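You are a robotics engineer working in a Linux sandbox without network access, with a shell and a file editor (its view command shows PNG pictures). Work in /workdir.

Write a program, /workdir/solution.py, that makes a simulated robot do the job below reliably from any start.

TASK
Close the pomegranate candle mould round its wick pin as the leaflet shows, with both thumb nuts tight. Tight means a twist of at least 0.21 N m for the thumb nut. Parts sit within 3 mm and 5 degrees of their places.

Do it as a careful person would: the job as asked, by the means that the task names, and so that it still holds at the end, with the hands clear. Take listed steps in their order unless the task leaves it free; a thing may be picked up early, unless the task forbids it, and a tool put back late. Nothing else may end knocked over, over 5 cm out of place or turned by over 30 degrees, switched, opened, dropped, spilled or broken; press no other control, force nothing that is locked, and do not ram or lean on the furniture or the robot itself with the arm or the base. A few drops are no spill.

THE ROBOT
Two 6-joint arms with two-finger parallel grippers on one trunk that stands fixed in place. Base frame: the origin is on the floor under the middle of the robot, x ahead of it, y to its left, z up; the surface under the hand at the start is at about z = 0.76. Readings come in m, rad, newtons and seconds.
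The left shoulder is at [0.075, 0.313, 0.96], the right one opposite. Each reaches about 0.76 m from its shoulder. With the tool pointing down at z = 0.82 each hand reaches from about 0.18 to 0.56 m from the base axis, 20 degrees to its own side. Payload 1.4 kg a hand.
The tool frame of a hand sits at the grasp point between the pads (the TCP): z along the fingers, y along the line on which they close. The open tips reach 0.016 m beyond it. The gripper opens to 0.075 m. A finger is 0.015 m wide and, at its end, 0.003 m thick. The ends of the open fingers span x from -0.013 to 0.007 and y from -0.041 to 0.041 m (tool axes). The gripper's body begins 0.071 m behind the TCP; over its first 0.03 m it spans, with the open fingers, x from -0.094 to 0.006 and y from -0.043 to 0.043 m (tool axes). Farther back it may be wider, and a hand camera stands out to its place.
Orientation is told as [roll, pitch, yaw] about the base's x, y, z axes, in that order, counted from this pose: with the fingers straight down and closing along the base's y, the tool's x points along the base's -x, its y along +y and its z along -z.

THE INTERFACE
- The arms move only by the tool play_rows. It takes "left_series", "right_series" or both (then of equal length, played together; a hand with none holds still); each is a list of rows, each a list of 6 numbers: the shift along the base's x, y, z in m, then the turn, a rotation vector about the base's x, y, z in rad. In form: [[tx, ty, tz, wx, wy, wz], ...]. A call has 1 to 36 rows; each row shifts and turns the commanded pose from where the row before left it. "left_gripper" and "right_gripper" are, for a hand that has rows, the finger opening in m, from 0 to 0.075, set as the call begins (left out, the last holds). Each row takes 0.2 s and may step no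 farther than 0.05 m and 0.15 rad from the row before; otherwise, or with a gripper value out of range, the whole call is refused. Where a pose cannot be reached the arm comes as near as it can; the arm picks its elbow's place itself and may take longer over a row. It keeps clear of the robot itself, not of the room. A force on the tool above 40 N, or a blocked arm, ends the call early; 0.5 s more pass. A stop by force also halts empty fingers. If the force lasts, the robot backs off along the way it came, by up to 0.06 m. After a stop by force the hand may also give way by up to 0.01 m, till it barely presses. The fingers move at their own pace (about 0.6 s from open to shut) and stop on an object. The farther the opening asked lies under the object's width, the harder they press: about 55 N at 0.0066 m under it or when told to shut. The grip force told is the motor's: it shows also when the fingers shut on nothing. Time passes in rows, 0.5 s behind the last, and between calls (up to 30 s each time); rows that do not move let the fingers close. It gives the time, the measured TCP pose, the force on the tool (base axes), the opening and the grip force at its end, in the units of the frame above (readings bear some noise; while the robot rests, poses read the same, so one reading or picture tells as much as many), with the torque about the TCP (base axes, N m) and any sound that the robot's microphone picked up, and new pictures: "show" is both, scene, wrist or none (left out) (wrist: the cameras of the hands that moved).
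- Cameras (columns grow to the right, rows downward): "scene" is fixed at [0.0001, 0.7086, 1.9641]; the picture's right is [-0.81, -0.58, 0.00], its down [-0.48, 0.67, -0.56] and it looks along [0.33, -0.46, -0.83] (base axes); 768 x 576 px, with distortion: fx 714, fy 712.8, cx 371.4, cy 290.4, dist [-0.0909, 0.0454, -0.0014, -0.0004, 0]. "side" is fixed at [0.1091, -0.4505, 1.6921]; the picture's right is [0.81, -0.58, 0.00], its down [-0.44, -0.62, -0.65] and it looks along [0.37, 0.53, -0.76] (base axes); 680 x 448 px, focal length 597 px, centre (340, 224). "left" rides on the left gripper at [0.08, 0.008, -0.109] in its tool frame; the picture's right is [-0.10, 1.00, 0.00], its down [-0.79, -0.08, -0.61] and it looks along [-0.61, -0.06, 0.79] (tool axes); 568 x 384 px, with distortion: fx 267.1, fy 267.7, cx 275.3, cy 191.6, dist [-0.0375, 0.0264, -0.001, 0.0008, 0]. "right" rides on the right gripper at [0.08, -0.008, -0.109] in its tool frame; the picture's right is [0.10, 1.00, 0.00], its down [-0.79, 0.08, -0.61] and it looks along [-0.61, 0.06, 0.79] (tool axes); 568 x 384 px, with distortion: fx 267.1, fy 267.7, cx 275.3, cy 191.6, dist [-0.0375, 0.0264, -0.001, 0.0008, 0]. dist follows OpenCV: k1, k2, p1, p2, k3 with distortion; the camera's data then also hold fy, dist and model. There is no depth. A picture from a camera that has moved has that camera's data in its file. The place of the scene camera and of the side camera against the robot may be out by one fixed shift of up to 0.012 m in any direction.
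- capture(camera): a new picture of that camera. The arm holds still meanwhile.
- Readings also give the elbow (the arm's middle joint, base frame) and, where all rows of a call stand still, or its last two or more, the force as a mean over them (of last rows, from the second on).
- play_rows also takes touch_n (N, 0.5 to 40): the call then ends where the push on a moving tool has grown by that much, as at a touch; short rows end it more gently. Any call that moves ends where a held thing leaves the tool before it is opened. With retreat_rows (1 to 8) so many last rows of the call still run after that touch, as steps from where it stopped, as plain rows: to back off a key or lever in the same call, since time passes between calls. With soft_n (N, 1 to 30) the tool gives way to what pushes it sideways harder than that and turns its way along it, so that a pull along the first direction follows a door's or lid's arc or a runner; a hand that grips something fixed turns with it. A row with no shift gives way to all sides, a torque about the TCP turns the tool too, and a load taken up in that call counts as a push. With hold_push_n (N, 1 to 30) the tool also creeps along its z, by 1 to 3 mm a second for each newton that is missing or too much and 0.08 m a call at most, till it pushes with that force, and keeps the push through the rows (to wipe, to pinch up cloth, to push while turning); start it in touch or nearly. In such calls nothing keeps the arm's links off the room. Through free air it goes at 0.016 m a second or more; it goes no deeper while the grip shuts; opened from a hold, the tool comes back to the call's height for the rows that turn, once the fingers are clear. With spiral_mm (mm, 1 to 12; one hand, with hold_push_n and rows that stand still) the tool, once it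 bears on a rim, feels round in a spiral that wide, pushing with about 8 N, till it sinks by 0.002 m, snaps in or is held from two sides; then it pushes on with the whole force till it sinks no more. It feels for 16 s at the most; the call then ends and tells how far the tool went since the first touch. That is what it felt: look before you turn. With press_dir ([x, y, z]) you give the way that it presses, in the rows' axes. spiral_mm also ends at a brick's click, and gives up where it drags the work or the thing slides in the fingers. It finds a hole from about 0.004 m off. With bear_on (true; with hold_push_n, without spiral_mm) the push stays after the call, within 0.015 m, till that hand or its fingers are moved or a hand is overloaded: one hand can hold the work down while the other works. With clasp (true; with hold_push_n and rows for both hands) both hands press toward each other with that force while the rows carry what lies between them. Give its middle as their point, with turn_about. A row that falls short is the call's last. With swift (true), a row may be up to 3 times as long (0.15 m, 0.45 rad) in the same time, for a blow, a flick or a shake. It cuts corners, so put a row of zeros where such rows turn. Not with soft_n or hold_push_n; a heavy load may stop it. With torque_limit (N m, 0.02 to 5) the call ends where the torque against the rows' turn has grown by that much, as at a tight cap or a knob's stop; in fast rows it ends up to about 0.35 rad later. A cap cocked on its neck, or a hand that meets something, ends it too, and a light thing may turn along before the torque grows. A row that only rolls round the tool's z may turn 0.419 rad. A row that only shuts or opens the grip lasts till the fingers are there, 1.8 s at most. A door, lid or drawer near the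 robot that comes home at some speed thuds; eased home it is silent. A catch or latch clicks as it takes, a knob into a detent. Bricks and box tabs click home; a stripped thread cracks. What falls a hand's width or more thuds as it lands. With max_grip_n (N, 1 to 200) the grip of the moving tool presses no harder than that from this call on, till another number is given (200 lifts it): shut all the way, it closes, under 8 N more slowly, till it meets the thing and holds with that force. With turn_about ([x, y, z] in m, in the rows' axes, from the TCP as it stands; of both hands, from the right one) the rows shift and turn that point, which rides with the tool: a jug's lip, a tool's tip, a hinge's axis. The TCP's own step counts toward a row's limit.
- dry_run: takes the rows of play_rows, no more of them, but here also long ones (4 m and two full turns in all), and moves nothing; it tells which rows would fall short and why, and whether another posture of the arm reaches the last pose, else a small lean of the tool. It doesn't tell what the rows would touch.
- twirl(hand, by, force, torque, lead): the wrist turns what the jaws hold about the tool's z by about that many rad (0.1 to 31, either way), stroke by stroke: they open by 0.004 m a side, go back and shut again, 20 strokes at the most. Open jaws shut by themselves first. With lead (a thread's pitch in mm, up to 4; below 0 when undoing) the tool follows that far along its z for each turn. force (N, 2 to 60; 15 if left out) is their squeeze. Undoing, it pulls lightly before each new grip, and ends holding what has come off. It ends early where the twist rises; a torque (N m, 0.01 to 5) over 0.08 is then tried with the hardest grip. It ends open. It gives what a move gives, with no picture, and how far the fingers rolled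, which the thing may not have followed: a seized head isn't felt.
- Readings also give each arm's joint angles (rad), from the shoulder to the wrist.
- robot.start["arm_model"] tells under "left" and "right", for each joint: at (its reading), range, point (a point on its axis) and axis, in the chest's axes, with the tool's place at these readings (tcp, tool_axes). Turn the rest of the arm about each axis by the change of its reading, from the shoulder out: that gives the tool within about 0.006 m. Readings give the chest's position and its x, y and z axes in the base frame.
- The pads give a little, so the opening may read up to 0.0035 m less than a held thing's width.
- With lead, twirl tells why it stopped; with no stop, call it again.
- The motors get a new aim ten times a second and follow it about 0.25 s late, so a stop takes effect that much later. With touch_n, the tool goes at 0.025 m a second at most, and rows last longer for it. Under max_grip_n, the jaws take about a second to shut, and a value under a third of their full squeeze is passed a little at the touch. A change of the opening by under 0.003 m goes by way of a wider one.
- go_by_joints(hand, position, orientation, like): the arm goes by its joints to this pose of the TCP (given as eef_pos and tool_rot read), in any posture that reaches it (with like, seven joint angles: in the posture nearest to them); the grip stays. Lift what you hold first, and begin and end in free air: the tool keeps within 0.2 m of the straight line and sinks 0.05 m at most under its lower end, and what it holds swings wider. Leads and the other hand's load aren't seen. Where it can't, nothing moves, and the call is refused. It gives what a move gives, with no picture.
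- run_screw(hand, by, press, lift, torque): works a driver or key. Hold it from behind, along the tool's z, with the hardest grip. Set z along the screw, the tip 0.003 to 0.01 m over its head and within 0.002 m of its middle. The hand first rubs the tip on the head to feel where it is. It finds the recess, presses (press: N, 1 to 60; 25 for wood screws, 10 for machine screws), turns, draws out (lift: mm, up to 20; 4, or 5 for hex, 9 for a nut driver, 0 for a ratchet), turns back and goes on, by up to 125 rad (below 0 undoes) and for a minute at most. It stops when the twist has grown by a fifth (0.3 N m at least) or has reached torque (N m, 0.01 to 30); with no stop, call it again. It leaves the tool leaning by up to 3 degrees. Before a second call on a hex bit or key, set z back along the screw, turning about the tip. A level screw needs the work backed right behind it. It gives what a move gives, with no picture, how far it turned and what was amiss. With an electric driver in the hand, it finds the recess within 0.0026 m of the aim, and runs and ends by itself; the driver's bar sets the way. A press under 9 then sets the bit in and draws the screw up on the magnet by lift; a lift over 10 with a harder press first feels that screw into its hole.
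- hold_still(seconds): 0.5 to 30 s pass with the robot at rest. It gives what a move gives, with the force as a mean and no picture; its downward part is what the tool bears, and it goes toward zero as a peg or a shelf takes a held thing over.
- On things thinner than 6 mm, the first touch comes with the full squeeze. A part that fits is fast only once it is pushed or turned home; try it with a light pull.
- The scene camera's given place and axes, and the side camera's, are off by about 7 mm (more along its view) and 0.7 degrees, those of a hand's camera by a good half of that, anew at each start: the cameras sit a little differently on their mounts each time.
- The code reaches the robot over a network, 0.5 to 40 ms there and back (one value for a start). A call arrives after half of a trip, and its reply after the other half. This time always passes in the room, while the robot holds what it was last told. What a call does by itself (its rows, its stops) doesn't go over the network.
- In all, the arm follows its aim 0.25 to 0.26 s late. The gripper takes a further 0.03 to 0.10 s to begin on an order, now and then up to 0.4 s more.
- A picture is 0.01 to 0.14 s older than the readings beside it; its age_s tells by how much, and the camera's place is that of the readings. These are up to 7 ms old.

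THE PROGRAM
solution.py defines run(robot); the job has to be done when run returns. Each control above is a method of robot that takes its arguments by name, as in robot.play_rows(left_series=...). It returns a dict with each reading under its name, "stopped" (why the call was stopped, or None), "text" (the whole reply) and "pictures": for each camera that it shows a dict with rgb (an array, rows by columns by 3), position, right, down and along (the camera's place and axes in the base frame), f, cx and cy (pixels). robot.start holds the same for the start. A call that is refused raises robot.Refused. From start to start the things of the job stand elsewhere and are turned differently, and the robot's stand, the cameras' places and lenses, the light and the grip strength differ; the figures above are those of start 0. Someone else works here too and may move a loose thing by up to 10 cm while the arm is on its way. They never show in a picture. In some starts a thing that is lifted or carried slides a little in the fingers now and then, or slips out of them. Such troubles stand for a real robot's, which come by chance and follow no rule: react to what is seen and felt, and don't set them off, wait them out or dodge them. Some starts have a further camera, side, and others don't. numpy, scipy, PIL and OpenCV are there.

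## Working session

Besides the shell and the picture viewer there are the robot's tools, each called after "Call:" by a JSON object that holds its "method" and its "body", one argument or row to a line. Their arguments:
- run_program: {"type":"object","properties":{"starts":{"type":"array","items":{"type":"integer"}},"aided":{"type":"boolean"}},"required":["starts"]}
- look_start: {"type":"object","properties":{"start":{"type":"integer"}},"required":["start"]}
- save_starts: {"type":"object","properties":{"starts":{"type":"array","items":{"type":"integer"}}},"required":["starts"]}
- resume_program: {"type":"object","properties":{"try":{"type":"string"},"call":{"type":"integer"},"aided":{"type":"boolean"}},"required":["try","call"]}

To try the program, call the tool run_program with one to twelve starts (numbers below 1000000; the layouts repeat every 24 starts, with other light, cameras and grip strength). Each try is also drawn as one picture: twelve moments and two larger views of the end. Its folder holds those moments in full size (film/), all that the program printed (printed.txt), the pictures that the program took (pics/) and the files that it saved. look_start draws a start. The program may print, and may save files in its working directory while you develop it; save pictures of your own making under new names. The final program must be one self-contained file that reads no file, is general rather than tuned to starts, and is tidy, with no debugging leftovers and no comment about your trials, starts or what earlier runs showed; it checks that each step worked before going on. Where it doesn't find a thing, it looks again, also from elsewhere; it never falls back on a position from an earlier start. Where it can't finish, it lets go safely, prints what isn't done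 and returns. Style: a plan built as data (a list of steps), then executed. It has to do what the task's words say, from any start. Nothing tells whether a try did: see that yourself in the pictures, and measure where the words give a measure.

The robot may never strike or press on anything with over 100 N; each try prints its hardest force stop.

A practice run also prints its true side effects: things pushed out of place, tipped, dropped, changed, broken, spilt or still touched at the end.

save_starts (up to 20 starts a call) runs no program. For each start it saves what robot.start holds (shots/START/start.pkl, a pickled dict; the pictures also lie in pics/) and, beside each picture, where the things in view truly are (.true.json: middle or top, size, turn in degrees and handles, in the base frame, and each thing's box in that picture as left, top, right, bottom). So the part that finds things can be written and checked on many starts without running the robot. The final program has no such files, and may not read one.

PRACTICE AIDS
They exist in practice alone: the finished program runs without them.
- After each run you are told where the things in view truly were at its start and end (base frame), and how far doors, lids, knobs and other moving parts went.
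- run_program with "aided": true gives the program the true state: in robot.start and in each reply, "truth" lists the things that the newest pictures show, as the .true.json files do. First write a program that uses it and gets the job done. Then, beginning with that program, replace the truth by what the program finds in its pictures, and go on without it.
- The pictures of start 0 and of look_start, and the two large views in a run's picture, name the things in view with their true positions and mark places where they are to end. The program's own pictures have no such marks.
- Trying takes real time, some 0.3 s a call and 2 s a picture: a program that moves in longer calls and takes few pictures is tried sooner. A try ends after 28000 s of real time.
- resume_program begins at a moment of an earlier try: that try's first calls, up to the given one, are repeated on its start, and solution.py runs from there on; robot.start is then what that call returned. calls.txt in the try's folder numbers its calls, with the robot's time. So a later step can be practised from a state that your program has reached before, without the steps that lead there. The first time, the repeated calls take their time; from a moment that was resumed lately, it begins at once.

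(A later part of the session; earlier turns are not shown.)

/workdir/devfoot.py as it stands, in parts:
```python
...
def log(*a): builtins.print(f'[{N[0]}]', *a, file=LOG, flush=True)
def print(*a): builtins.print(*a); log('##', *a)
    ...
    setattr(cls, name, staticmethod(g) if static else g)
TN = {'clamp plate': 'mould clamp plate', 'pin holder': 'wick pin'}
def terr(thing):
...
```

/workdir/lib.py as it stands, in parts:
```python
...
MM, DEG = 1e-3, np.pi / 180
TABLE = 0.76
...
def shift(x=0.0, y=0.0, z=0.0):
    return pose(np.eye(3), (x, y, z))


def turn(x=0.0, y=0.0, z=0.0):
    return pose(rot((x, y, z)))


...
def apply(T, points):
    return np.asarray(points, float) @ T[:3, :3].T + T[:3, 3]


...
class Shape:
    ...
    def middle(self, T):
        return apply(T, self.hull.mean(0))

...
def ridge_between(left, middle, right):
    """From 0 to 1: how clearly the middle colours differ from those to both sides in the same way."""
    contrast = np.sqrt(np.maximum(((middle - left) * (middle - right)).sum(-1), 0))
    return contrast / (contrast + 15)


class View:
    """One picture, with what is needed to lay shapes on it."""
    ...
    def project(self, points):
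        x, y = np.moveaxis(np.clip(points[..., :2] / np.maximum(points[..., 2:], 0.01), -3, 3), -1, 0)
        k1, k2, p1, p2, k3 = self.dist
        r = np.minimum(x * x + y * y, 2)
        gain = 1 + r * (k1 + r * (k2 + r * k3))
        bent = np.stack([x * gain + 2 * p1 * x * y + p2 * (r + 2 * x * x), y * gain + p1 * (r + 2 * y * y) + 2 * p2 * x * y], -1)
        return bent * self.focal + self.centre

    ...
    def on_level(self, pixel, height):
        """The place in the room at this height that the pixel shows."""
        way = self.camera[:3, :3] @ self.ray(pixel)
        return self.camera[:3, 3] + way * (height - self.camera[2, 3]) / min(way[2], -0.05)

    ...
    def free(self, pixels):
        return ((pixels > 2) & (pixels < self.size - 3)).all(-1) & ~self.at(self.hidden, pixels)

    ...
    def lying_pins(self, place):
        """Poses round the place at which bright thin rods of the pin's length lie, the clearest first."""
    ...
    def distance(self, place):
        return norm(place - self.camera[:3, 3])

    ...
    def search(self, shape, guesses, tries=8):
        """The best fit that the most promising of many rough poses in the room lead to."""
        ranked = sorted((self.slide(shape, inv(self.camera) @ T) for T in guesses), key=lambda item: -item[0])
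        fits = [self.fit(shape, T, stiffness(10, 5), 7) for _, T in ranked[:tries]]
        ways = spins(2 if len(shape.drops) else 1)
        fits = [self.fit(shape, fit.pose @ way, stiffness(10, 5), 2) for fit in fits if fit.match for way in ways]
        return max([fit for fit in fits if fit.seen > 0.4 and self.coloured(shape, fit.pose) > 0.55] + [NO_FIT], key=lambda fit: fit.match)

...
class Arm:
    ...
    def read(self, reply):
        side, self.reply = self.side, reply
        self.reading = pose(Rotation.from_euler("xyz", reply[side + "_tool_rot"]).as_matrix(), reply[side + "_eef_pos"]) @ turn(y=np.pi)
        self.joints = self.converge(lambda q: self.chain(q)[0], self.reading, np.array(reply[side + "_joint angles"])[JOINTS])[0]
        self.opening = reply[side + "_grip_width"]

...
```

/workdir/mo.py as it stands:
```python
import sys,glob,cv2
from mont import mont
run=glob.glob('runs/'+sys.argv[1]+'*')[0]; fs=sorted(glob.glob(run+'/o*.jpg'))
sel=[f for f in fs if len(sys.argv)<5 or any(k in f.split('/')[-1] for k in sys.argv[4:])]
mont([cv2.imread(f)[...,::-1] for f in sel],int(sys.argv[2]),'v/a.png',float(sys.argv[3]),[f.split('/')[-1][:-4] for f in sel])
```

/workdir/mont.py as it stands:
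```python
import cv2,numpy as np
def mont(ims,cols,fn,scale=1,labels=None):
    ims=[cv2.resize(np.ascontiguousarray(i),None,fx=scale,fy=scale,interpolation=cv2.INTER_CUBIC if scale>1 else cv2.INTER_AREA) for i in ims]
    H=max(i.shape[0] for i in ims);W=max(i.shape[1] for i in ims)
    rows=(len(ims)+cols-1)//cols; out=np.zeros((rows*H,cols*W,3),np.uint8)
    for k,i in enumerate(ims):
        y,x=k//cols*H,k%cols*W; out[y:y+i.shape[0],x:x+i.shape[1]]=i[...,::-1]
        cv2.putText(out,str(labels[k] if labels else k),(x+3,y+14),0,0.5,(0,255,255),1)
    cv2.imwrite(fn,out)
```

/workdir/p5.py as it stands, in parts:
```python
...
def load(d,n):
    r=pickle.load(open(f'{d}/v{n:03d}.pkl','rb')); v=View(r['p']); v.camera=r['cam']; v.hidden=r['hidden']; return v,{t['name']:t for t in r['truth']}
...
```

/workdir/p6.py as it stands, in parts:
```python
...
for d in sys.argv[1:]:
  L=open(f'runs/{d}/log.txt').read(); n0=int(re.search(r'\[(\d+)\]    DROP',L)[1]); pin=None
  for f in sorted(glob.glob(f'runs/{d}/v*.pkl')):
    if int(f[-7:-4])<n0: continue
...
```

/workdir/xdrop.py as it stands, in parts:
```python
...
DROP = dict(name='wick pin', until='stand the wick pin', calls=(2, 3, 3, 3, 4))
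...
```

```bash
cd /workdir; for s in 3 15 12; do echo "=== $s"; L=runs/030_start$s/log.txt; n=$(grep -n "DROP" $L | head -1 | cut -d: -f1); tail -n +$n $L | grep -v "look l\|look r\|clamp pla\|lower mou\|pin holde\|MISS" | cut -c1-140 | head -48; done
```

```text
=== 3
[124]    DROP call 3 row 6 of 17
[126]    TEXT heard: thud
[128] ## To stand the wick pin in the lower half: the wick pin slipped out of the fingers.
[140]  stands False   [125. 133.] scores 0.02 0.07 0.01 0.15
[152]     wick pin m0.54 s1.00 [ 0.5 -0.3  0.4  0.   0.2 -0. ] sur0.1 err[-15.4  -3.    5.9] tilt 90.0/90
[158]     wick pin m0.49 s1.00 [ 0.3 -2.  -6.5 -0.1  0.2  0. ] sur1.8 err[-15.8  -6.3   0.5] tilt 90.2/90
[158]  lies False [562.8 195.1 767. ] 
[176]  lies False [467.8 144.5 767. ] 
[191]  lies False [608.1 179.2 767. ] 
[209]  lies False [611.6   1.5 767. ] 
[233]  lies False [491.5 506.8 767. ] 
[237] ## To stand the wick pin in the lower half: the right hand can't reach there.
[250]  stands False   [125. 133.] scores 0.02 0.10 0.03 0.12
[269]  lies False [456.8 316.2 767. ] 
[278]     wick pin m0.55 s1.00 [ 1.1  0.7 -0.1  1.1 -0.4 -0. ] sur0.3 err[-14.9  -2.8   5.8] tilt 89.4/90
[284]  lies False [563.8 193.1 767. ] 
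[284] ## To stand the wick pin in the lower half: the left hand can't reach there.
[296]  stands False   [125. 133.] scores 0.03 0.06 0.03 0.14
[308]     wick pin m0.50 s1.00 [ 0.  -2.4  0.7 -0.4 -0.3 -0. ] sur0.3 err[-135.1  -57.5    5.7] tilt 89.9/90
[314]     wick pin m0.46 s1.00 [-0.   0.8 -2.7  0.3 -0.2 -0. ] sur1.7 err[-133.9  -56.2   12.1] tilt 86.7/90
[314]  lies False [433.2 141.7 767. ] 
[323]     wick pin m0.54 s1.00 [ 0.4 -0.4  0.  -0.   0.2 -0. ] sur0.0 err[-16.3  -3.8   6. ] tilt 90.1/90
[329]  lies False [566.6 196.9 767. ] 
[347]  lies False [614.3 174.  767. ] 
[365]  lies False [597.1 -68.  767. ] 
[386]  lies False [460.1  58.  767. ] 
[393] ## To stand the wick pin in the lower half: the right hand can't reach there.
[405]  stands False   [125. 133.] scores 0.12 0.29 0.03 0.01
[424]  lies False [693.5 228.7 767. ] 
[433]     wick pin m0.59 s1.00 [ 0.6 -0.2  0.  -0.   0.2  0. ] sur0.0 err[-13.4  -2.3   5.8] tilt 90.1/90
[439]  lies False [565.2 195.9 767. ] 
[457]  lies False [467.6 143.1 767. ] 
[488]  lies False [570.5  45.3 767. ] 
[488] ## To stand the wick pin in the lower half: the right hand can't reach there.
[500]  stands False   [125. 133.] scores 0.12 0.28 0.02 0.01
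[513]     wick pin m0.56 s1.00 [ 0.4 -0.1 -1.   0.   0.2 -0. ] sur0.1 err[-16.   -4.5   6. ] tilt 90.1/90
[519]  lies False [565.  192.7 767. ] 
[534]  lies False [452.1 316.1 767. ] 
[552]  lies False [465.8 144.9 767. ] 
[567]  lies False [398.5 211.7 767. ] 
[585]  lies False [606.8 224.5 767. ] 
[603]  lies False [473.  430.3 767. ] 
[618]  lies False [689.7 233.2 767. ] 
[636]  lies False [469.9  41.3 767. ] 
[644] ## To stand the wick pin in the lower half: the left hand can't reach there.
[644] == STEP take the hands away 901s
[644] ## Not done: stand the wick pin in the lower half.
[644] ## 19:42:43 calls 644 pics 203 real 901s (moves 544, pics 130)
=== 15
[120]    DROP call 2 row 10 of 15
[124] ## To stand the wick pin in the lower half: the wick pin slipped out of the fingers.
[136]  stands False   [166. 254.] scores 0.16 0.02 0.10 0.06
[148]     wick pin m0.68 s1.00 [ 0.5 -0.2 -1.   0.7 -0.3 -0. ] sur0.2 err[-5.8  2.7 -2.7] tilt 89.6/90
[154]     wick pin m0.67 s1.00 [ 0.9  0.4  3.9 -0.2  0.4 -0. ] sur1.9 err[-6.1  7.2  6.1] tilt 88.3/90
[154]  lies False [603.  234.1 767. ] 
[175]  lies False [623.6 130.9 767. ] 
[193]  lies False [489.9 -22.2 767. ] 
[214]  lies False [356.3 477.2 767. ] 
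[221] ## To stand the wick pin in the lower half: the right hand can't reach there.
[234]  stands False   [166. 254.] scores 0.16 0.03 0.08 0.04
[246]     wick pin m0.68 s1.00 [-0.4 -1.4 -1.  -0.9  0.9 -0. ] sur0.3 err[-4.9  1.  -2.9] tilt 90.8/90
[252]  lies False [606.5 234.3 767. ] 
[267]  lies False [509.  366.8 767. ] 
[270] ## To stand the wick pin in the lower half: the left hand can't reach there.
[282]  stands False   [166. 254.] scores 0.12 0.04 0.07 0.06
[294]     wick pin m0.68 s1.00 [ 0.9 -0.1  1.   0.9 -0.4 -0. ] sur0.2 err[-2.6  2.4 -3. ] tilt 89.4/90
[300]  lies False [604.7 230.8 767. ] 
[312]     wick pin m0.54 s1.00 [-0.1  1.4 -1.2  0.4 -0.3  0. ] sur0.2 err[-181.  -180.2   -3.2] tilt 89.9/90
[318]     wick pin m0.63 s1.00 [-0.8 -1.6 -4.9  0.1  0.3  0. ] sur2.2 err[-182.8 -177.9    9.2] tilt 89.7/90
[321]     wick pin m0.42 s1.00 [11.7  0.2 16.7  0.2  0.1 -0.1] sur1.2 err[-182.9 -177.1   11.5] tilt 89.6/90
[321]  lies True [424.2  46.9 767. ] err[-182.9 -177.1   11.5] tilt 89.6/90
[321]  grasp wick pin right lean135 [-15.6   0.   -0.6] (0, 0.02) 0.7s
[325]     wick pin m0.42 s1.00 [18.8  2.   1.  -0.2  4.7 -0. ] sur3.6 err[-185.6 -177.3   -0.2] tilt 89.6/90
[326]   line z825.0 T lag[-0.4 -0.3 -0.1 -0.2 -0.3 -0.2] F[-0.2  0.9  0.9] Tz0.01 w20.0 e105
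[328]     wick pin m0.66 s1.00 [ 1.8  0.1  0.9 -0.2 -0.5 -0. ] sur1.4 err[-185.2 -177.1   -1.2] tilt 89.2/90
[329]   line z803.9 T lag[-0.1  0.2  0.2 -0.  -0.  -0.2] F[-0.8 -1.2  1.4] Tz0.01 w20.0 e106
[331]     wick pin m0.63 s1.00 [-2.1 -0.4  0.2 -0.1 -0.2 -0. ] sur2.1 err[-186.2 -177.3    0.3] tilt 89.2/90
[332]   line z792.8 T lag[ 0.7 -0.2  0.6 -0.  -0.1 -0.2] F[-0.2  0.4  0.8] Tz0.03 w20.0 e107
[334]   line z790.5 T lag[ 9.6  6.4 10.3  2.1 -3.  -0.7] F[0.1 0.5 6.6] Tz0.04 w20.0 e108
[335]   grip w0.2
[335] ## To stand the wick pin in the lower half: the fingers missed the wick pin.
[349]  stands False   [166. 255.] scores 0.24 0.11 0.01 0.03
[367]  lies False [436.6  56.3 767. ] 
[382]  lies False [390.2   7.2 767. ] 
[397]  lies False [526.5 -14.7 767. ] 
[416]  lies False [488.6 -21.9 767. ] 
[431]  lies False [602.8 175.5 767. ] 
[441]     wick pin m0.72 s1.00 [0.7 0.6 0.  1.5 0.5 0. ] sur0.3 err[-152.4 -333.6   -3.2] tilt 90.3/90
[444]     wick pin m0.72 s1.00 [ 0.8  3.7 -5.  -0.2 -0.1  0. ] sur1.8 err[-152.2 -334.8    8. ] tilt 88.9/90
[450]     wick pin m0.72 s1.00 [11.3  4.3 -5.2 -0.4  0.9  0. ] sur0.9 err[-152.2 -334.5    8.2] tilt 88.8/90
[450]  lies True [ 450.5 -103.5  767. ] err[-152.2 -334.5    8.2] tilt 88.8/90
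[450]  grasp wick pin left lean135 [-15.6   0.   -0.6] (0, 0.02) 1.3s
[454]     wick pin m0.61 s1.00 [34.3 -1.5 22.1 -0.7  0.1 -0. ] sur2.4 err[-162.4 -334.7    2.6] tilt 89.5/90
[455]   line z828.5 T lag[ 1.3  0.5  0.8  0.1 -0.2  0.1] F[ 0.3 -0.4  2. ] Tz-0.02 w20.2 e76
[458]     wick pin m0.66 s1.00 [ 2.4 -1.1  3.3  0.9  2.7  0.1] sur2.1 err[-161.6 -335.1    2.1] tilt 88.7/90
[459]   line z807.2 T lag[ 0.2 -0.6  0.5 -0.5  0.3  0.3] F[ 0.2 -0.5  1.4] Tz-0.03 w20.2 e78
[461]     wick pin m0.66 s1.00 [-1.1 -0.  -0.9 -0.1  0.3  0. ] sur1.0 err[-162.6 -335.2    2.8] tilt 88.9/90
=== 12
[123]    DROP call 3 row 6 of 19
[125]    TEXT heard: thud
[127] ## To stand the wick pin in the lower half: the wick pin slipped out of the fingers.
[139]  stands False   [139. 193.] scores 0.15 0.03 0.18 0.01
[151]     wick pin m0.71 s1.00 [ 1.1 -0.3  1.8  0.7 -0.1 -0. ] sur0.2 err[ 0.6 -8.4 -3.1] tilt 89.7/90
[157]  lies False [579.2 157.3 767. ] 
[175]  lies False [617.3 167.6 767. ] 
[178]     wick pin m0.44 s1.00 [-0.3 -1.6  0.   0.4 -0.2 -0. ] sur0.2 err[-123.9 -123.6   -3.3] tilt 90.1/90
[184]     wick pin m0.44 s1.00 [ 0.9  4.4 14.   0.  -0.5 -0. ] sur2.3 err[-134.3 -120.3    8.1] tilt 88.7/90
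[190]     wick pin m0.47 s1.00 [10.5  3.3 -0.6 -0.1  1.1  0. ] sur1.1 err[-134.8 -120.6    6.2] tilt 89.2/90
[190]  lies True [434.   43.5 767. ] err[-134.8 -120.6    6.2] tilt 89.2/90
[190]  grasp wick pin right lean45 [-15.6   0.   85.6] (0, 0.02) 1.9s
[194]     wick pin m0.48 s1.00 [ 4.4 -4.6 -0.3 -0.9  2.4  0. ] sur2.3 err[-135.2 -118.3    3.1] tilt 90.8/90
[195]   line z827.1 T lag[ 1.4 -0.1 -0.9  0.2 -0.5 -0.4] F[-1.8 -2.9  0.9] Tz0.04 w20.2 e87
[198]     wick pin m0.46 s1.00 [ 5.  -1.1 -0.3 -0.2 -1.   0. ] sur4.8 err[-132.5 -118.9   -1.8] tilt 91.3/90
[199]   line z804.3 T lag[-0.4 -0.2  1.6  0.2 -0.3  0. ] F[-1.4 -1.   1. ] Tz0.01 w20.2 e89
[201]     wick pin m0.60 s1.00 [-2.8  3.7  0.2 -0.3 -0.1 -0. ] sur7.0 err[-134.5 -119.6    0.1] tilt 90.5/90
[202]   line z793.2 T lag[ 1.2 -0.5  0.9 -0.8 -0.4 -0.1] F[-0.2  0.8  2.1] Tz0.01 w20.2 e90
[204]   line z790.8 T lag[10.1  4.5 10.5  1.1 -3.  -0.7] F[-0.7  0.5  8.7] Tz0.04 w20.2 e91
[205]   grip w0.0
[205] ## To stand the wick pin in the lower half: the fingers missed the wick pin.
[219]  stands False   [139. 193.] scores 0.11 0.17 0.06 0.01
[235]     wick pin m0.49 s1.00 [ 1.1 -2.3  1.2 -1.6 -0.7  0. ] sur0.5 err[-138.3 -126.5   -3.3] tilt 89.3/90
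[241]     wick pin m0.42 s1.00 [-0.5 -2.1 -9.   0.3  0.7  0. ] sur1.7 err[-136.9 -123.6    2.5] tilt 87.2/90
[241]  lies False [449.2  40.8 767. ] 
[256]  lies False [495.5  -6.2 767. ] 
[263]     wick pin m0.72 s1.00 [0.8 0.3 0.  0.5 0.2 0. ] sur0.1 err[-154.9 -279.2   -3.1] tilt 89.9/90
[266]     wick pin m0.72 s1.00 [ 0.6 -3.1  0.  -0.2  0.2  0. ] sur2.1 err[-155.6 -279.7    5. ] tilt 90.0/90
[269]     wick pin m0.72 s1.00 [ 8.5 -1.2  3.9  0.1  0.4  0.1] sur0.7 err[-155.5 -278.7    1.5] tilt 90.4/90
[269]  lies True [ 418.5 -110.9  767. ] err[-155.5 -278.7    1.5] tilt 90.4/90
[269] ## To stand the wick pin in the lower half: no grasp brings the wick pin to its place.
[281]  stands False   [139. 193.] scores 0.18 0.08 0.03 0.10
[299]  lies False [472.6 -58.2 767. ] 
[305]     wick pin m0.72 s1.00 [ 0.7  0.  -0.   0.2  0.2  0. ] sur0.0 err[-153.6 -277.5   -3.1] tilt 90.0/90
[308]     wick pin m0.72 s1.00 [ 0.6 -0.2  2.   0.1  0.1 -0. ] sur0.1 err[-153.6 -277.6   -2.7] tilt 89.7/90
[314]     wick pin m0.73 s1.00 [ 0.8  0.   2.   0.3  0.5 -0. ] sur0.3 err[-153.6 -277.6   -2.9] tilt 89.5/90
[314]  lies True [ 426.9 -114.6  767. ] err[-153.6 -277.6   -2.9] tilt 89.5/90
[314] ## To stand the wick pin in the lower half: no grasp brings the wick pin to its place.
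[327]  stands False   [139. 193.] scores 0.19 0.05 0.04 0.10
[345]  lies False [ 569.6 -237.3  767. ] 
[348]     wick pin m0.72 s1.00 [ 0.5 -1.   0.  -1.   0.5  0. ] sur0.2 err[-154.7 -278.4   -3.1] tilt 90.2/90
[351]     wick pin m0.72 s1.00 [ 0.8 -1.   2.  -0.2 -0.1 -0. ] sur0.6 err[-154.9 -278.4   -1.2] tilt 90.6/90
[357]     wick pin m0.73 s1.00 [ 2.5 -1.1  0.8  0.  -0.1 -0. ] sur0.4 err[-154.9 -278.3   -1. ] tilt 90.6/90
[357]  lies True [ 425.2 -113.3  767. ] err[-154.9 -278.3   -1. ] tilt 90.6/90
[357] ## To stand the wick pin in the lower half: no grasp brings the wick pin to its place.
[369]  stands False   [139. 193.] scores 0.14 0.15 0.02 0.06
[375]     wick pin m0.72 s1.00 [0.8 0.2 0.  0.2 0.2 0. ] sur0.1 err[-156.3 -277.    -3.1] tilt 90.0/90
[378]     wick pin m0.72 s1.00 [ 0.6  0.7 -2.   0.2  0.1  0. ] sur0.7 err[-156.  -276.9   -5. ] tilt 89.5/90
```

```bash
cd /workdir; cat > p7.py <<'E'
import pickle,glob,sys,re
from lib import *
from mont import mont
ims=[];names=[]
for k in sys.argv[2:]:
    d,n=k.split('/'); r=pickle.load(open(f'runs/{sys.argv[1]}_start{d}/v{n}.pkl','rb')); v=View(r['p']); v.camera=r['cam']; v.hidden=r['hidden']
    place=v.on_level(v.size*(.5,.28),TABLE); R=v.lying_pins(place)
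    im=v.rgb.copy(); seen=[]
    for T in R:
        m=apply(T,(0,0,.0425))
        if all(norm(m-o)>.02 for o in seen) and len(seen)<3:
            seen.append(m); u=(v.project(apply(inv(v.camera)@T,[(0,0,0),(0,0,.085)]))).astype(int)
            for q in u: cv2.circle(im,tuple(q),5,[(0,255,0),(255,0,0),(0,0,255)][len(seen)-1],1)
    ims.append(im[:270][::-1,::-1].copy()); names.append(k)
mont(ims,3,'v/a.png',1.0,names)
E
ls runs/030_start3 | grep "v1[45]"; ls runs/030_start15 | grep "v1[345]";  ls runs/030_start12 | grep "v1[45]"; python3 p7.py 030 3/143 3/146 3/149 3/152 3/155 3/158 15/139 15/142 15/145 15/148 15/151 15/154 12/142 12/145 12/148 12/151 12/154 12/157
```

```text
v140.pkl
v143.pkl
v146.pkl
v149.pkl
v152.pkl
v155.pkl
v158.pkl
v130.pkl
v133.pkl
v136.pkl
v139.pkl
v142.pkl
v145.pkl
v148.pkl
v151.pkl
v154.pkl
v157.pkl
v142.pkl
v145.pkl
v148.pkl
v151.pkl
v154.pkl
v157.pkl
```

View /workdir/v/a.png

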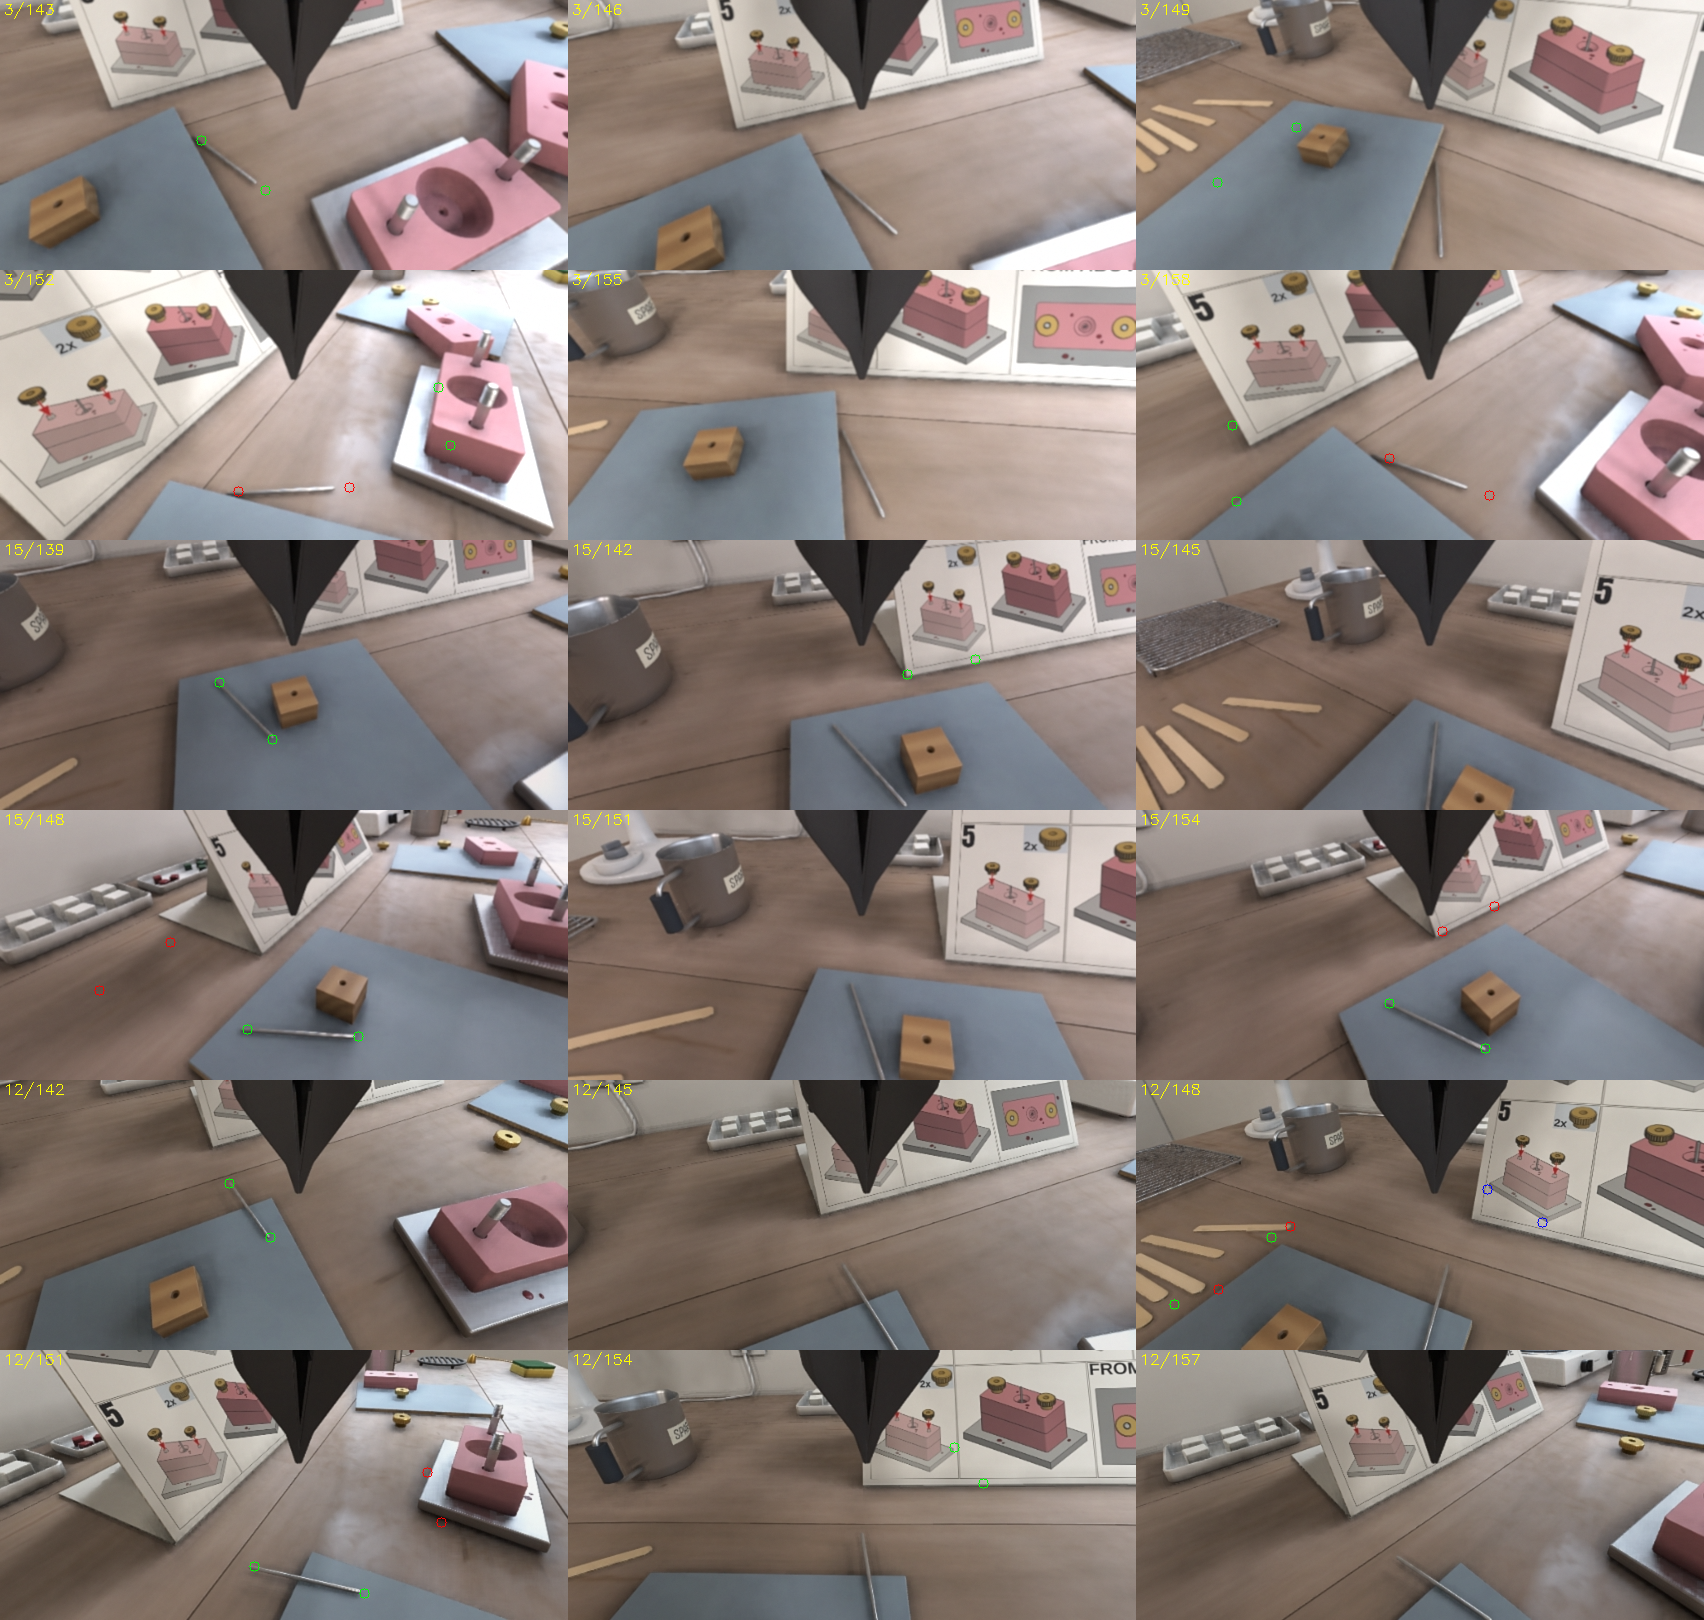

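```bash
cd /workdir; cat > p8.py <<'E'
import pickle,glob,sys,time,re,os
from lib import *
np.set_printoptions(precision=2,suppress=True,linewidth=200)
if not os.path.exists('p8.pkl'):
  S=[]
  for d in ['029_start1','029_start7','029_start8']+['030_start%d'%i for i in (1,3,5,7,8,9,11,12,15,28)]:
    L=open(f'runs/{d}/log.txt').read(); n0=int(re.search(r'\[(\d+)\]    DROP',L)[1]); pin=plate=None; got=[]; neg=[]
    for f in sorted(glob.glob(f'runs/{d}/v*.pkl')):
      r=pickle.load(open(f,'rb')); tr={t['name']:t for t in r['truth']}; plate=tr.get('mould clamp plate',plate)
      if int(f[-7:-4])<n0: continue
      pin=tr.get('wick pin',pin)
      if not pin or pin['centre'][2]>.775 or pin['centre'][2]<.75: continue
      v=View(r['p']); v.camera=r['cam']; v.hidden=r['hidden']; place=v.on_level(v.size*(.5,.3),TABLE)
      if v.distance(place)<.17 or v.distance(place)>.33: continue
      c=np.array(pin['centre']); ring_=c+.045*np.array([(1,0,0),(-1,0,0),(0,1,0),(0,-1,0),(0,0,0)])
      ok=v.free(v.project(apply(inv(v.camera),ring_))).all() and norm(c-place)<.11
      (got if ok else neg).append((f,c,np.array(plate['centre']),ok))
    S+=got[::max(1,len(got)//7)][:7]+neg[::max(1,len(neg)//4)][:4]
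  pickle.dump(S,open('p8.pkl','wb'))
S=pickle.load(open('p8.pkl','rb')); print(len(S),sum(s[3] for s in S))
def m_both(im):
    return ridge_between(np.roll(im,3,1),im,np.roll(im,-3,1))
def m_bright(im):
    l,r=(np.minimum(np.roll(im,s,1),im) for s in (3,-3)); return ridge_between(l,im,r)
def mk(w,k,c,dark):
  def m(im):
    g=np.log(np.maximum(im,0)+12); l,r=np.roll(g,w,1),np.roll(g,-w,1); d=g-(l+r)/2
    d=d-dark*np.minimum(d.mean(2,keepdims=True),0)
    x=np.maximum(norm(d,axis=2)-k*norm(l-r,axis=2),0); return x/(x+c)
  return m
def mh(w,k,c,h):
  def m(im):
    g=np.log(np.maximum(im,0)+12); b=g.mean(2,keepdims=True); g=np.dstack([b,h*(g-b)]); l,r=np.roll(g,w,1),np.roll(g,-w,1); d=g-(l+r)/2
    d[...,0]=np.maximum(d[...,0],0)
    x=np.maximum(norm(d,axis=2)-k*norm(l-r,axis=2),0); return x/(x+c)
  return m
M=dict(both=m_both,bright=m_bright,a=mk(4,.5,.08,1),b=mk(4,.5,.08,.7),c=mh(4,.5,.08,2),d=mh(4,.5,.08,4),e=mh(3,.5,.08,3))
def scan(v,place):
    reach,length=120,85; size,middle=2*reach+1,shift(*place[:2],TABLE+7*MM)
    grid=np.c_[np.mgrid[:size,:size].reshape(2,-1).T-reach,np.zeros(size**2)]*MM
    pixels=np.float32(v.project(apply(inv(v.camera)@middle,grid))).reshape(size,size,2)
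    top=np.dstack([cv2.remap(v.smooth,pixels,None,cv2.INTER_CUBIC),np.float32(v.free(pixels))]); found={k:[] for k in M}
    for angle in np.arange(0,180,2):
        image=cv2.blur(cv2.warpAffine(top,cv2.getRotationMatrix2D((reach,reach),-angle,1),(size,size)),(1,5))
        shown,image=cv2.erode(image[...,3],np.ones((1,9)))>.9,image[...,:3]
        for k,m in M.items():
            ridge=cv2.dilate(np.float32(m(image)),np.ones((1,2)))
            inside,outside=(cv2.blur(np.where(shown,ridge,np.float32(u)),(1,length//4)) for u in (0,.7))
            outside=cv2.dilate(outside,np.ones((1,9)))
            body=np.array([np.roll(inside,round(length*p/8),0) for p in (-3,-1,1,3)]); ends=np.array([np.roll(outside,round(length*p/8),0) for p in (-5.4,5.4)])
            score=(body.mean(0)+body.min(0))/2-(ends.mean(0)+ends.max(0))/2
            x,y=np.subtract(np.unravel_index(score.argmax(),score.shape),reach)*MM
            found[k].append((score.max(),(middle@turn(z=angle*DEG)@shift(x,y))[:3,3]))
    return found
T={k:[] for k in M};F={k:[] for k in M}
for f,c,plate,ok in S:
    r=pickle.load(open(f,'rb')); v=View(r['p']); v.camera=r['cam']; v.hidden=r['hidden']; fd=scan(v,v.on_level(v.size*(.5,.3),TABLE))
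    for k in M:
        if ok: T[k].append(max([s for s,p in fd[k] if norm((p-c)[:2])<.028]+[0]))
        F[k].append(max([s for s,p in fd[k] if norm((p-c)[:2])>.04 and norm((p-plate)[:2])>.13 and p[0]<.68]+[0]))
for k in M: print(k,'true',np.percentile(T[k],[10,25,50,75]),'false',np.percentile(F[k],[50,75,90,97,100]))
pickle.dump((T,F),open('p8r.pkl','wb'))
E
time python3 p8.py
```

```text
78 45
both true [0.28 0.4  0.51 0.59] false [0.22 0.32 0.43 0.54 0.63]
bright true [0.16 0.28 0.45 0.54] false [0.15 0.25 0.31 0.39 0.5 ]
a true [0.16 0.22 0.35 0.51] false [0.14 0.18 0.23 0.35 0.52]
b true [0.19 0.28 0.38 0.51] false [0.15 0.2  0.26 0.34 0.52]
c true [0.17 0.29 0.42 0.54] false [0.11 0.14 0.21 0.33 0.42]
d true [0.18 0.37 0.57 0.65] false [0.13 0.17 0.22 0.4  0.51]
e true [0.16 0.33 0.44 0.56] false [0.09 0.13 0.18 0.31 0.37]
real	4m32.131s
user	4m18.039s
sys	0m3.284s
```

```bash
cd /workdir; for s in 1 7 8 5; do echo "=== $s"; L=runs/030_start$s/log.txt; n=$(grep -n "DROP" $L | head -1 | cut -d: -f1); tail -n +$n $L | grep "##\|lies True\|grasp\|grip\|held\|touch\|stands\|DROP" | cut -c1-130 | awk '/touch/{t++; if(t>4) next} /held/{h++; if(h>7) next} {print}' | head -34; done; python3 - <<'E'
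import cv2,glob
from mont import mont
fs=[sorted(glob.glob(f'runs/030_start{s}/o*.jpg'),key=lambda f:abs(int(f[-7:-4])-n))[0] for s,n in ((8,140),(28,215),(5,160))]
mont([cv2.imread(f)[200:,:,::-1] for f in fs],3,'v/a.png',.5,[f[5:] for f in fs])
E
```

```text
=== 1
[129]    DROP call 3 row 5 of 12
[133] ## To stand the wick pin in the lower half: the wick pin slipped out of the fingers.
[147]  stands False   [ 19. 133.] scores 0.03 0.03 0.06 0.30
[309] ## To stand the wick pin in the lower half: the wick pin is nowhere to be seen.
[322]  stands False   [ 19. 133.] scores 0.05 0.08 0.01 0.29
[385]  lies True [472.3 195.9 767. ] err[ 6.6  3.6 -0.4] tilt 90.7/90
[385]  grasp wick pin left lean65 [-16.6   0.   77.7] (0, 0.02) 2.0s
[398]   grip w1.6
[402]     held m0.00 [0. 0. 0. 0. 0. 0.] w1.6 err[ 8.9  3.9 -1.1] tilt 89.3/90
[405]     held m0.43 [0. 0. 0. 0. 0. 0.] w1.6 err[  2.4 -16.6  -0.8] tilt 5.0/0
[410]     held m0.13 [0. 0. 0. 0. 0. 0.] w1.6 err[  4.6 -16.4  -2.5] tilt 0.4/5
[414]  touch [0. 0.] [ 7.2 -0.2 11.7] entry 10
[417]     held m0.08 [0. 0. 0. 0. 0. 0.] w1.5 err[  4.4 -13.   -1.2] tilt 2.0/4
[421]  touch [2. 0.] [ 2.5 -0.1 12.6] entry 10
[424]     held m0.06 [0. 0. 0. 0. 0. 0.] w1.5 err[  2.9 -14.8  -0.6] tilt 0.7/1
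[428]  touch [-2.  0.] [ 5.3  0.9 10.5] entry 10
[431]     held m0.06 [0. 0. 0. 0. 0. 0.] w1.5 err[  4.  -13.1  -1.3] tilt 0.4/1
[435]  touch [0. 2.] [ 4.  -0.8 10.5] entry 10
[438]     held m0.05 [0. 0. 0. 0. 0. 0.] w1.7 err[  2.9 -12.8  -1.1] tilt 0.3/2
[485] ## To stand the wick pin in the lower half: the wick pin doesn't go into its place.
[515]  stands False   [-5. 71.] scores 0.13 0.07 0.06 0.15
[515] ## To stand the wick pin in the lower half: the wick pin isn't in the mould.
[527]  stands False   [-5. 71.] scores 0.04 0.04 0.05 0.32
[557]  lies True [445.3 125.6 767. ] err[6.6 4.3 2.5] tilt 97.9/78
[557]  grasp wick pin left lean120 [-15.5   5.6   5.5] (0, 0.02) 0.6s
[570]   grip w1.3
[610]  stands True [-1.   2.1] err[6.6 2.8 1.5] tilt 2.3/2 [0. 1.] scores 0.49 0.81 0.82 0.91
[611] ## The mould is closed and both thumb nuts are tight.
[611] ## 19:41:58 calls 611 pics 165 real 852s (moves 549, pics 109)
=== 7
[139]    DROP call 2 row 5 of 11
[143] ## To stand the wick pin in the lower half: the wick pin slipped out of the fingers.
[155]  stands True [1.1 1.5] err[ 6.2 -5.9 -1.6] tilt 1.9/2 [122. 236.] scores 0.44 0.70 0.78 0.83
[155]  grasp wick pin left lean20 [ 0.  0. 55.] (0, 0.02) 2.2s
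[168]   grip w0.0
[168] ## To stand the wick pin in the lower half: the fingers missed the wick pin.
[182]  stands True [-0.3  3.2] err[ 6.7 -4.8 -2.3] tilt 3.2/3 [113. 237.] scores 0.42 0.65 0.75 0.85
[182]  grasp wick pin left lean20 [ 0.  0. 55.] (0, 0.02) 2.5s
[195]   grip w1.7
[199]     held m0.82 [-0.4 -0.1 -0.1  0.  -0.2 -0. ] w1.7 err[ 5.1 -7.2 -2.4] tilt 3.5/2
[202]     held m0.81 [-0.3 -0.1 -0.1 -0.  -0.2  0. ] w1.7 err[ 4.9 -5.3 -0.6] tilt 0.6/3
[207]     held m0.84 [-0.4 -0.1 -0.1 -0.  -0.2  0. ] w1.7 err[ 2.9 -5.8 -0.5] tilt 0.2/2
[211]  touch [0. 0.] [ 0.8 -1.7  9.2] entry 10
[214]     held m0.78 [-0.3 -0.  -0.  -0.1 -0.2  0. ] w1.7 err[ 2.8 -8.1  0.6] tilt 0.3/2
[218]  touch [2. 0.] [ 1.7 -2.1  9.3] entry 10
[221]     held m0.78 [-0.3 -0.1 -0.  -0.  -0.2  0. ] w1.7 err[ 4.  -7.5  0.5] tilt 0.2/2
[225]  touch [-2.  0.] [ 0.6 -0.5  4.3] entry 10
[241]  stands True [ 0.8 -2.9] err[ 3.4 -7.6  0.6] tilt 3.0/3 [ 1. -2.] scores 0.77 0.79 0.85 0.59
[242] ## The mould is closed and both thumb nuts are tight.
[242] ## 19:33:49 calls 242 pics 61 real 368s (moves 239, pics 46)
=== 8
[124]    DROP call 3 row 8 of 17
[128] ## To stand the wick pin in the lower half: the wick pin slipped out of the fingers.
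[140]  stands False   [19. -7.] scores 0.04 0.16 0.24 0.05
[307]  lies True [502.1 378.7 767. ] err[ 28.5 456.7 -44.5] tilt 89.1/90
[307]  grasp wick pin left lean120 [-16.5  -0.    5.5] (0, 0.02) 0.7s
[320]   grip w0.0
[320] ## To stand the wick pin in the lower half: the fingers missed the wick pin.
[334]  lies True [473.5 383.2 767. ] err[  1.7 443.7 -46.8] tilt 90.6/90
[334]  grasp wick pin left lean120 [-16.5   0.    5.5] (0, 0.02) 0.7s
[347]   grip w0.1
[347] ## To stand the wick pin in the lower half: the fingers missed the wick pin.
[449] ## To stand the wick pin in the lower half: the wick pin is nowhere to be seen.
[462]  lies True [474.5 379.5 767. ] err[  1.6 446.1 -45.6] tilt 90.1/90
[462]  grasp wick pin left lean65 [-16.6   0.   77.7] (0, 0.02) 0.5s
[475]   grip w0.0
[475] ## To stand the wick pin in the lower half: the fingers missed the wick pin.
[489]  lies True [474.5 383.5 767. ] err[  1.6 449.1 -46.2] tilt 90.3/90
[489]  grasp wick pin left lean120 [-16.5  -0.    5.5] (0, 0.02) 0.9s
[502]   grip w0.0
[502] ## To stand the wick pin in the lower half: the fingers missed the wick pin.
[505] ## Not done: stand the wick pin in the lower half.
[505] ## 19:39:02 calls 505 pics 148 real 746s (moves 464, pics 98)
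=== 5
[122]    DROP call 3 row 11 of 21
[126] ## To stand the wick pin in the lower half: the wick pin slipped out of the fingers.
[138]  stands False   [113.  28.] scores 0.07 0.10 0.04 0.08
[191]  lies True [347.1  52.3 767. ] err[-199.1  -42.    -1.2] tilt 90.8/100
[191] ## To stand the wick pin in the lower half: no grasp brings the wick pin to its place.
[203]  stands False   [113.  28.] scores 0.15 0.16 0.03 0.05
[215]  lies True [345.2  48.4 767. ] err[-199.6  -40.2   -0.9] tilt 90.9/100
[215] ## To stand the wick pin in the lower half: no grasp brings the wick pin to its place.
[227]  stands False   [113.  28.] scores 0.19 0.10 0.04 0.06
[351] ## To stand the wick pin in the lower half: the wick pin is nowhere to be seen.
[364]  stands False   [113.  28.] scores 0.08 0.06 0.03 0.12
[467]  lies True [346.7  52.  767. ] err[-199.1  -40.3   -0.9] tilt 90.7/100
[467] ## To stand the wick pin in the lower half: no grasp brings the wick pin to its place.
[479]  stands False   [113.  28.] scores 0.06 0.10 0.02 0.18
[491]  lies True [345.7  50.2 767. ] err[-198.7  -41.3    2.1] tilt 92.1/100
[491]  grasp wick pin left lean115 [-15.6   5.7   7.3] (0, 0.02) 0.3s
[500] ## To stand the wick pin in the lower half: the wick pin isn't where it was.
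[503] ## Not done: stand the wick pin in the lower half.
[503] ## 19:39:49 calls 503 pics 153 real 725s (moves 450, pics 99)
```

View /workdir/v/a.png

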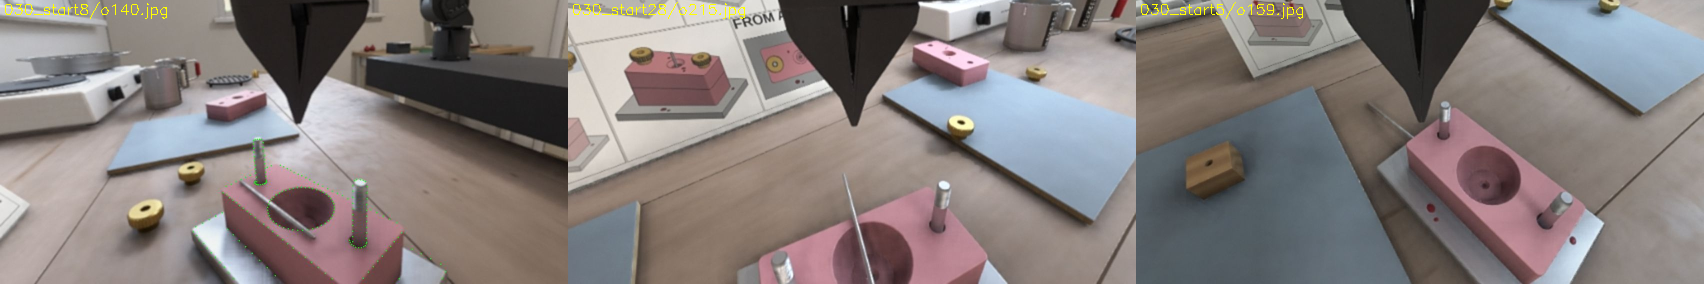

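```bash
cd /workdir; sed -n '/^\[385\]  grasp/,/^\[421\]/p' runs/030_start1/log.txt | cut -c1-150 | grep -v " look "; python3 mo.py 030_start1/../030_start1 3 .5 o402 o405 o410 o417 o424 o431 2>/dev/null || python3 - <<'E'
import cv2,glob
from mont import mont
fs=[f'runs/030_start1/o{n}.jpg' for n in (402,405,410)]
mont([cv2.imread(f)[:,:,::-1] for f in fs],3,'v/a.png',.5,[f[5:] for f in fs])
E
```

```text
[385]  grasp wick pin left lean65 [-16.6   0.   77.7] (0, 0.02) 2.0s
[388]     wick pin m0.78 s1.00 [ 10.6   1.7 -11.9  -0.5   3.9  -0. ] sur1.2 err[ 6.8  2.5 -0.8] tilt 89.8/90
[389]   line z826.3 T lag[-1.2 -0.5  0.4 -0.1 -0.4 -0.2] F[-0.2  0.7  1.4] Tz0.03 w19.9 e116
[391]     wick pin m0.77 s1.00 [  6.7   1.  -11.3  -0.3   3.9  -0.1] sur1.2 err[ 6.5  2.4 -0.3] tilt 89.5/90
[392]   line z806.0 T lag[ 0.6 -0.3 -0.6  0.1 -0.1 -0.2] F[-2.5  0.8  0.3] Tz0.04 w19.9 e117
[394]     wick pin m0.75 s1.00 [ 4.7 -0.3 -9.5 -0.7  2.9  0. ] sur1.7 err[6.6 2.7 0.1] tilt 89.4/90
[395]   line z794.4 T lag[ 0.  -0.6  0.4 -0.1  0.1 -0.4] F[ 0.  -0.7  0.9] Tz0.01 w19.9 e117
[397]   line z784.9 T lag[-0.2 -0.1  2.9 -0.   0.4 -0.2] F[-5.   1.9 13.1] Tz-0.02 w19.9 e118
[398]   grip w1.6
[399]   line z809.0  lag[ 0.2  0.1 -3.  -0.   0.1 -0. ] F[ 0.5  0.3 -1.5] Tz0.01 w1.6 e116
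[402]     held m0.00 [0. 0. 0. 0. 0. 0.] w1.6 err[ 8.9  3.9 -1.1] tilt 89.3/90
[405]     held m0.43 [0. 0. 0. 0. 0. 0.] w1.6 err[  2.4 -16.6  -0.8] tilt 5.0/0
[405]     clamp pla m0.72 s0.37 [ 2.7 -0.   0.9 -1.2 -1.  -0. ] sur2.3 err[ 7.7  2.8 -0.5] tilt 0.0/0
[405]     lower mou m0.84 s0.18 [ 0.4 -1.   0.9 -0.  -0.1  0.1] sur1.4 err[7.9 2.6 0.5] tilt 0.2/0
[408]   line z885.1 T lag[-0.1  0.6  0.3 -0.2 -0.1  0.1] F[-3.1 -0.1  1.8] Tz0.00 w1.6 e85
[410]     held m0.13 [0. 0. 0. 0. 0. 0.] w1.6 err[  4.6 -16.4  -2.5] tilt 0.4/5
[410]     clamp pla m0.71 s0.80 [-0.4  2.  -2.6  0.8  0.5  0.7] sur3.5 err[ 7.3  2.7 -0.5] tilt 0.0/0
[410]     lower mou m0.83 s0.53 [-0.6 -0.4  1.5 -0.4  0.4  0. ] sur2.2 err[7.7 2.5 0.6] tilt 0.2/0
[411]   line z884.7 T lag[ 0.6 -0.7  8.9 -1.8  0.6  0.1] F[-2.3 -0.2  5.9] Tz-0.01 w1.6 e86
[413]   line z871.6 T lag[-0.8 -2.9  1.8 -1.3  0.3  0.1] F[-1.5 -1.2  3.4] Tz0.03 w1.6 e87
[414]   line z866.9  lag[-0.8 -3.2  9.1 -2.7  0.6  0.3] F[-0.5 -1.5  6.5] Tz0.02 w1.6 e87
[414]  touch [0. 0.] [ 7.2 -0.2 11.7] entry 10
[415]   line z878.7  lag[ -0.3   0.3 -10.    1.9  -0.4  -0.2] F[ 2.5 -0.2 -1.9] Tz0.03 w1.5 e86
[417]     held m0.08 [0. 0. 0. 0. 0. 0.] w1.5 err[  4.4 -13.   -1.2] tilt 2.0/4
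[417]     clamp pla m0.70 s0.83 [-0.1  0.1 -0.7  0.4  0.1  0.3] sur1.5 err[ 7.3  2.7 -0.5] tilt 0.0/0
[417]     lower mou m0.77 s0.61 [-0.4 -0.3  2.   1.2 -0.  -0.2] sur3.5 err[7.7 2.6 0.7] tilt 0.2/0
[418]   line z876.8 T lag[-0.  -0.1  1.   0.3  0.2  0.1] F[-2.4 -0.8  1.1] Tz0.04 w1.5 e86
[420]   line z873.1 T lag[-0.4  0.3  3.3 -1.   0.3  0.2] F[-1.  -1.   2.8] Tz0.01 w1.5 e87
[421]   line z867.8  lag[-0.4 -0.6 10.  -2.7  0.6  0.4] F[-2.1 -0.6  4.4] Tz0.00 w1.5 e87
```

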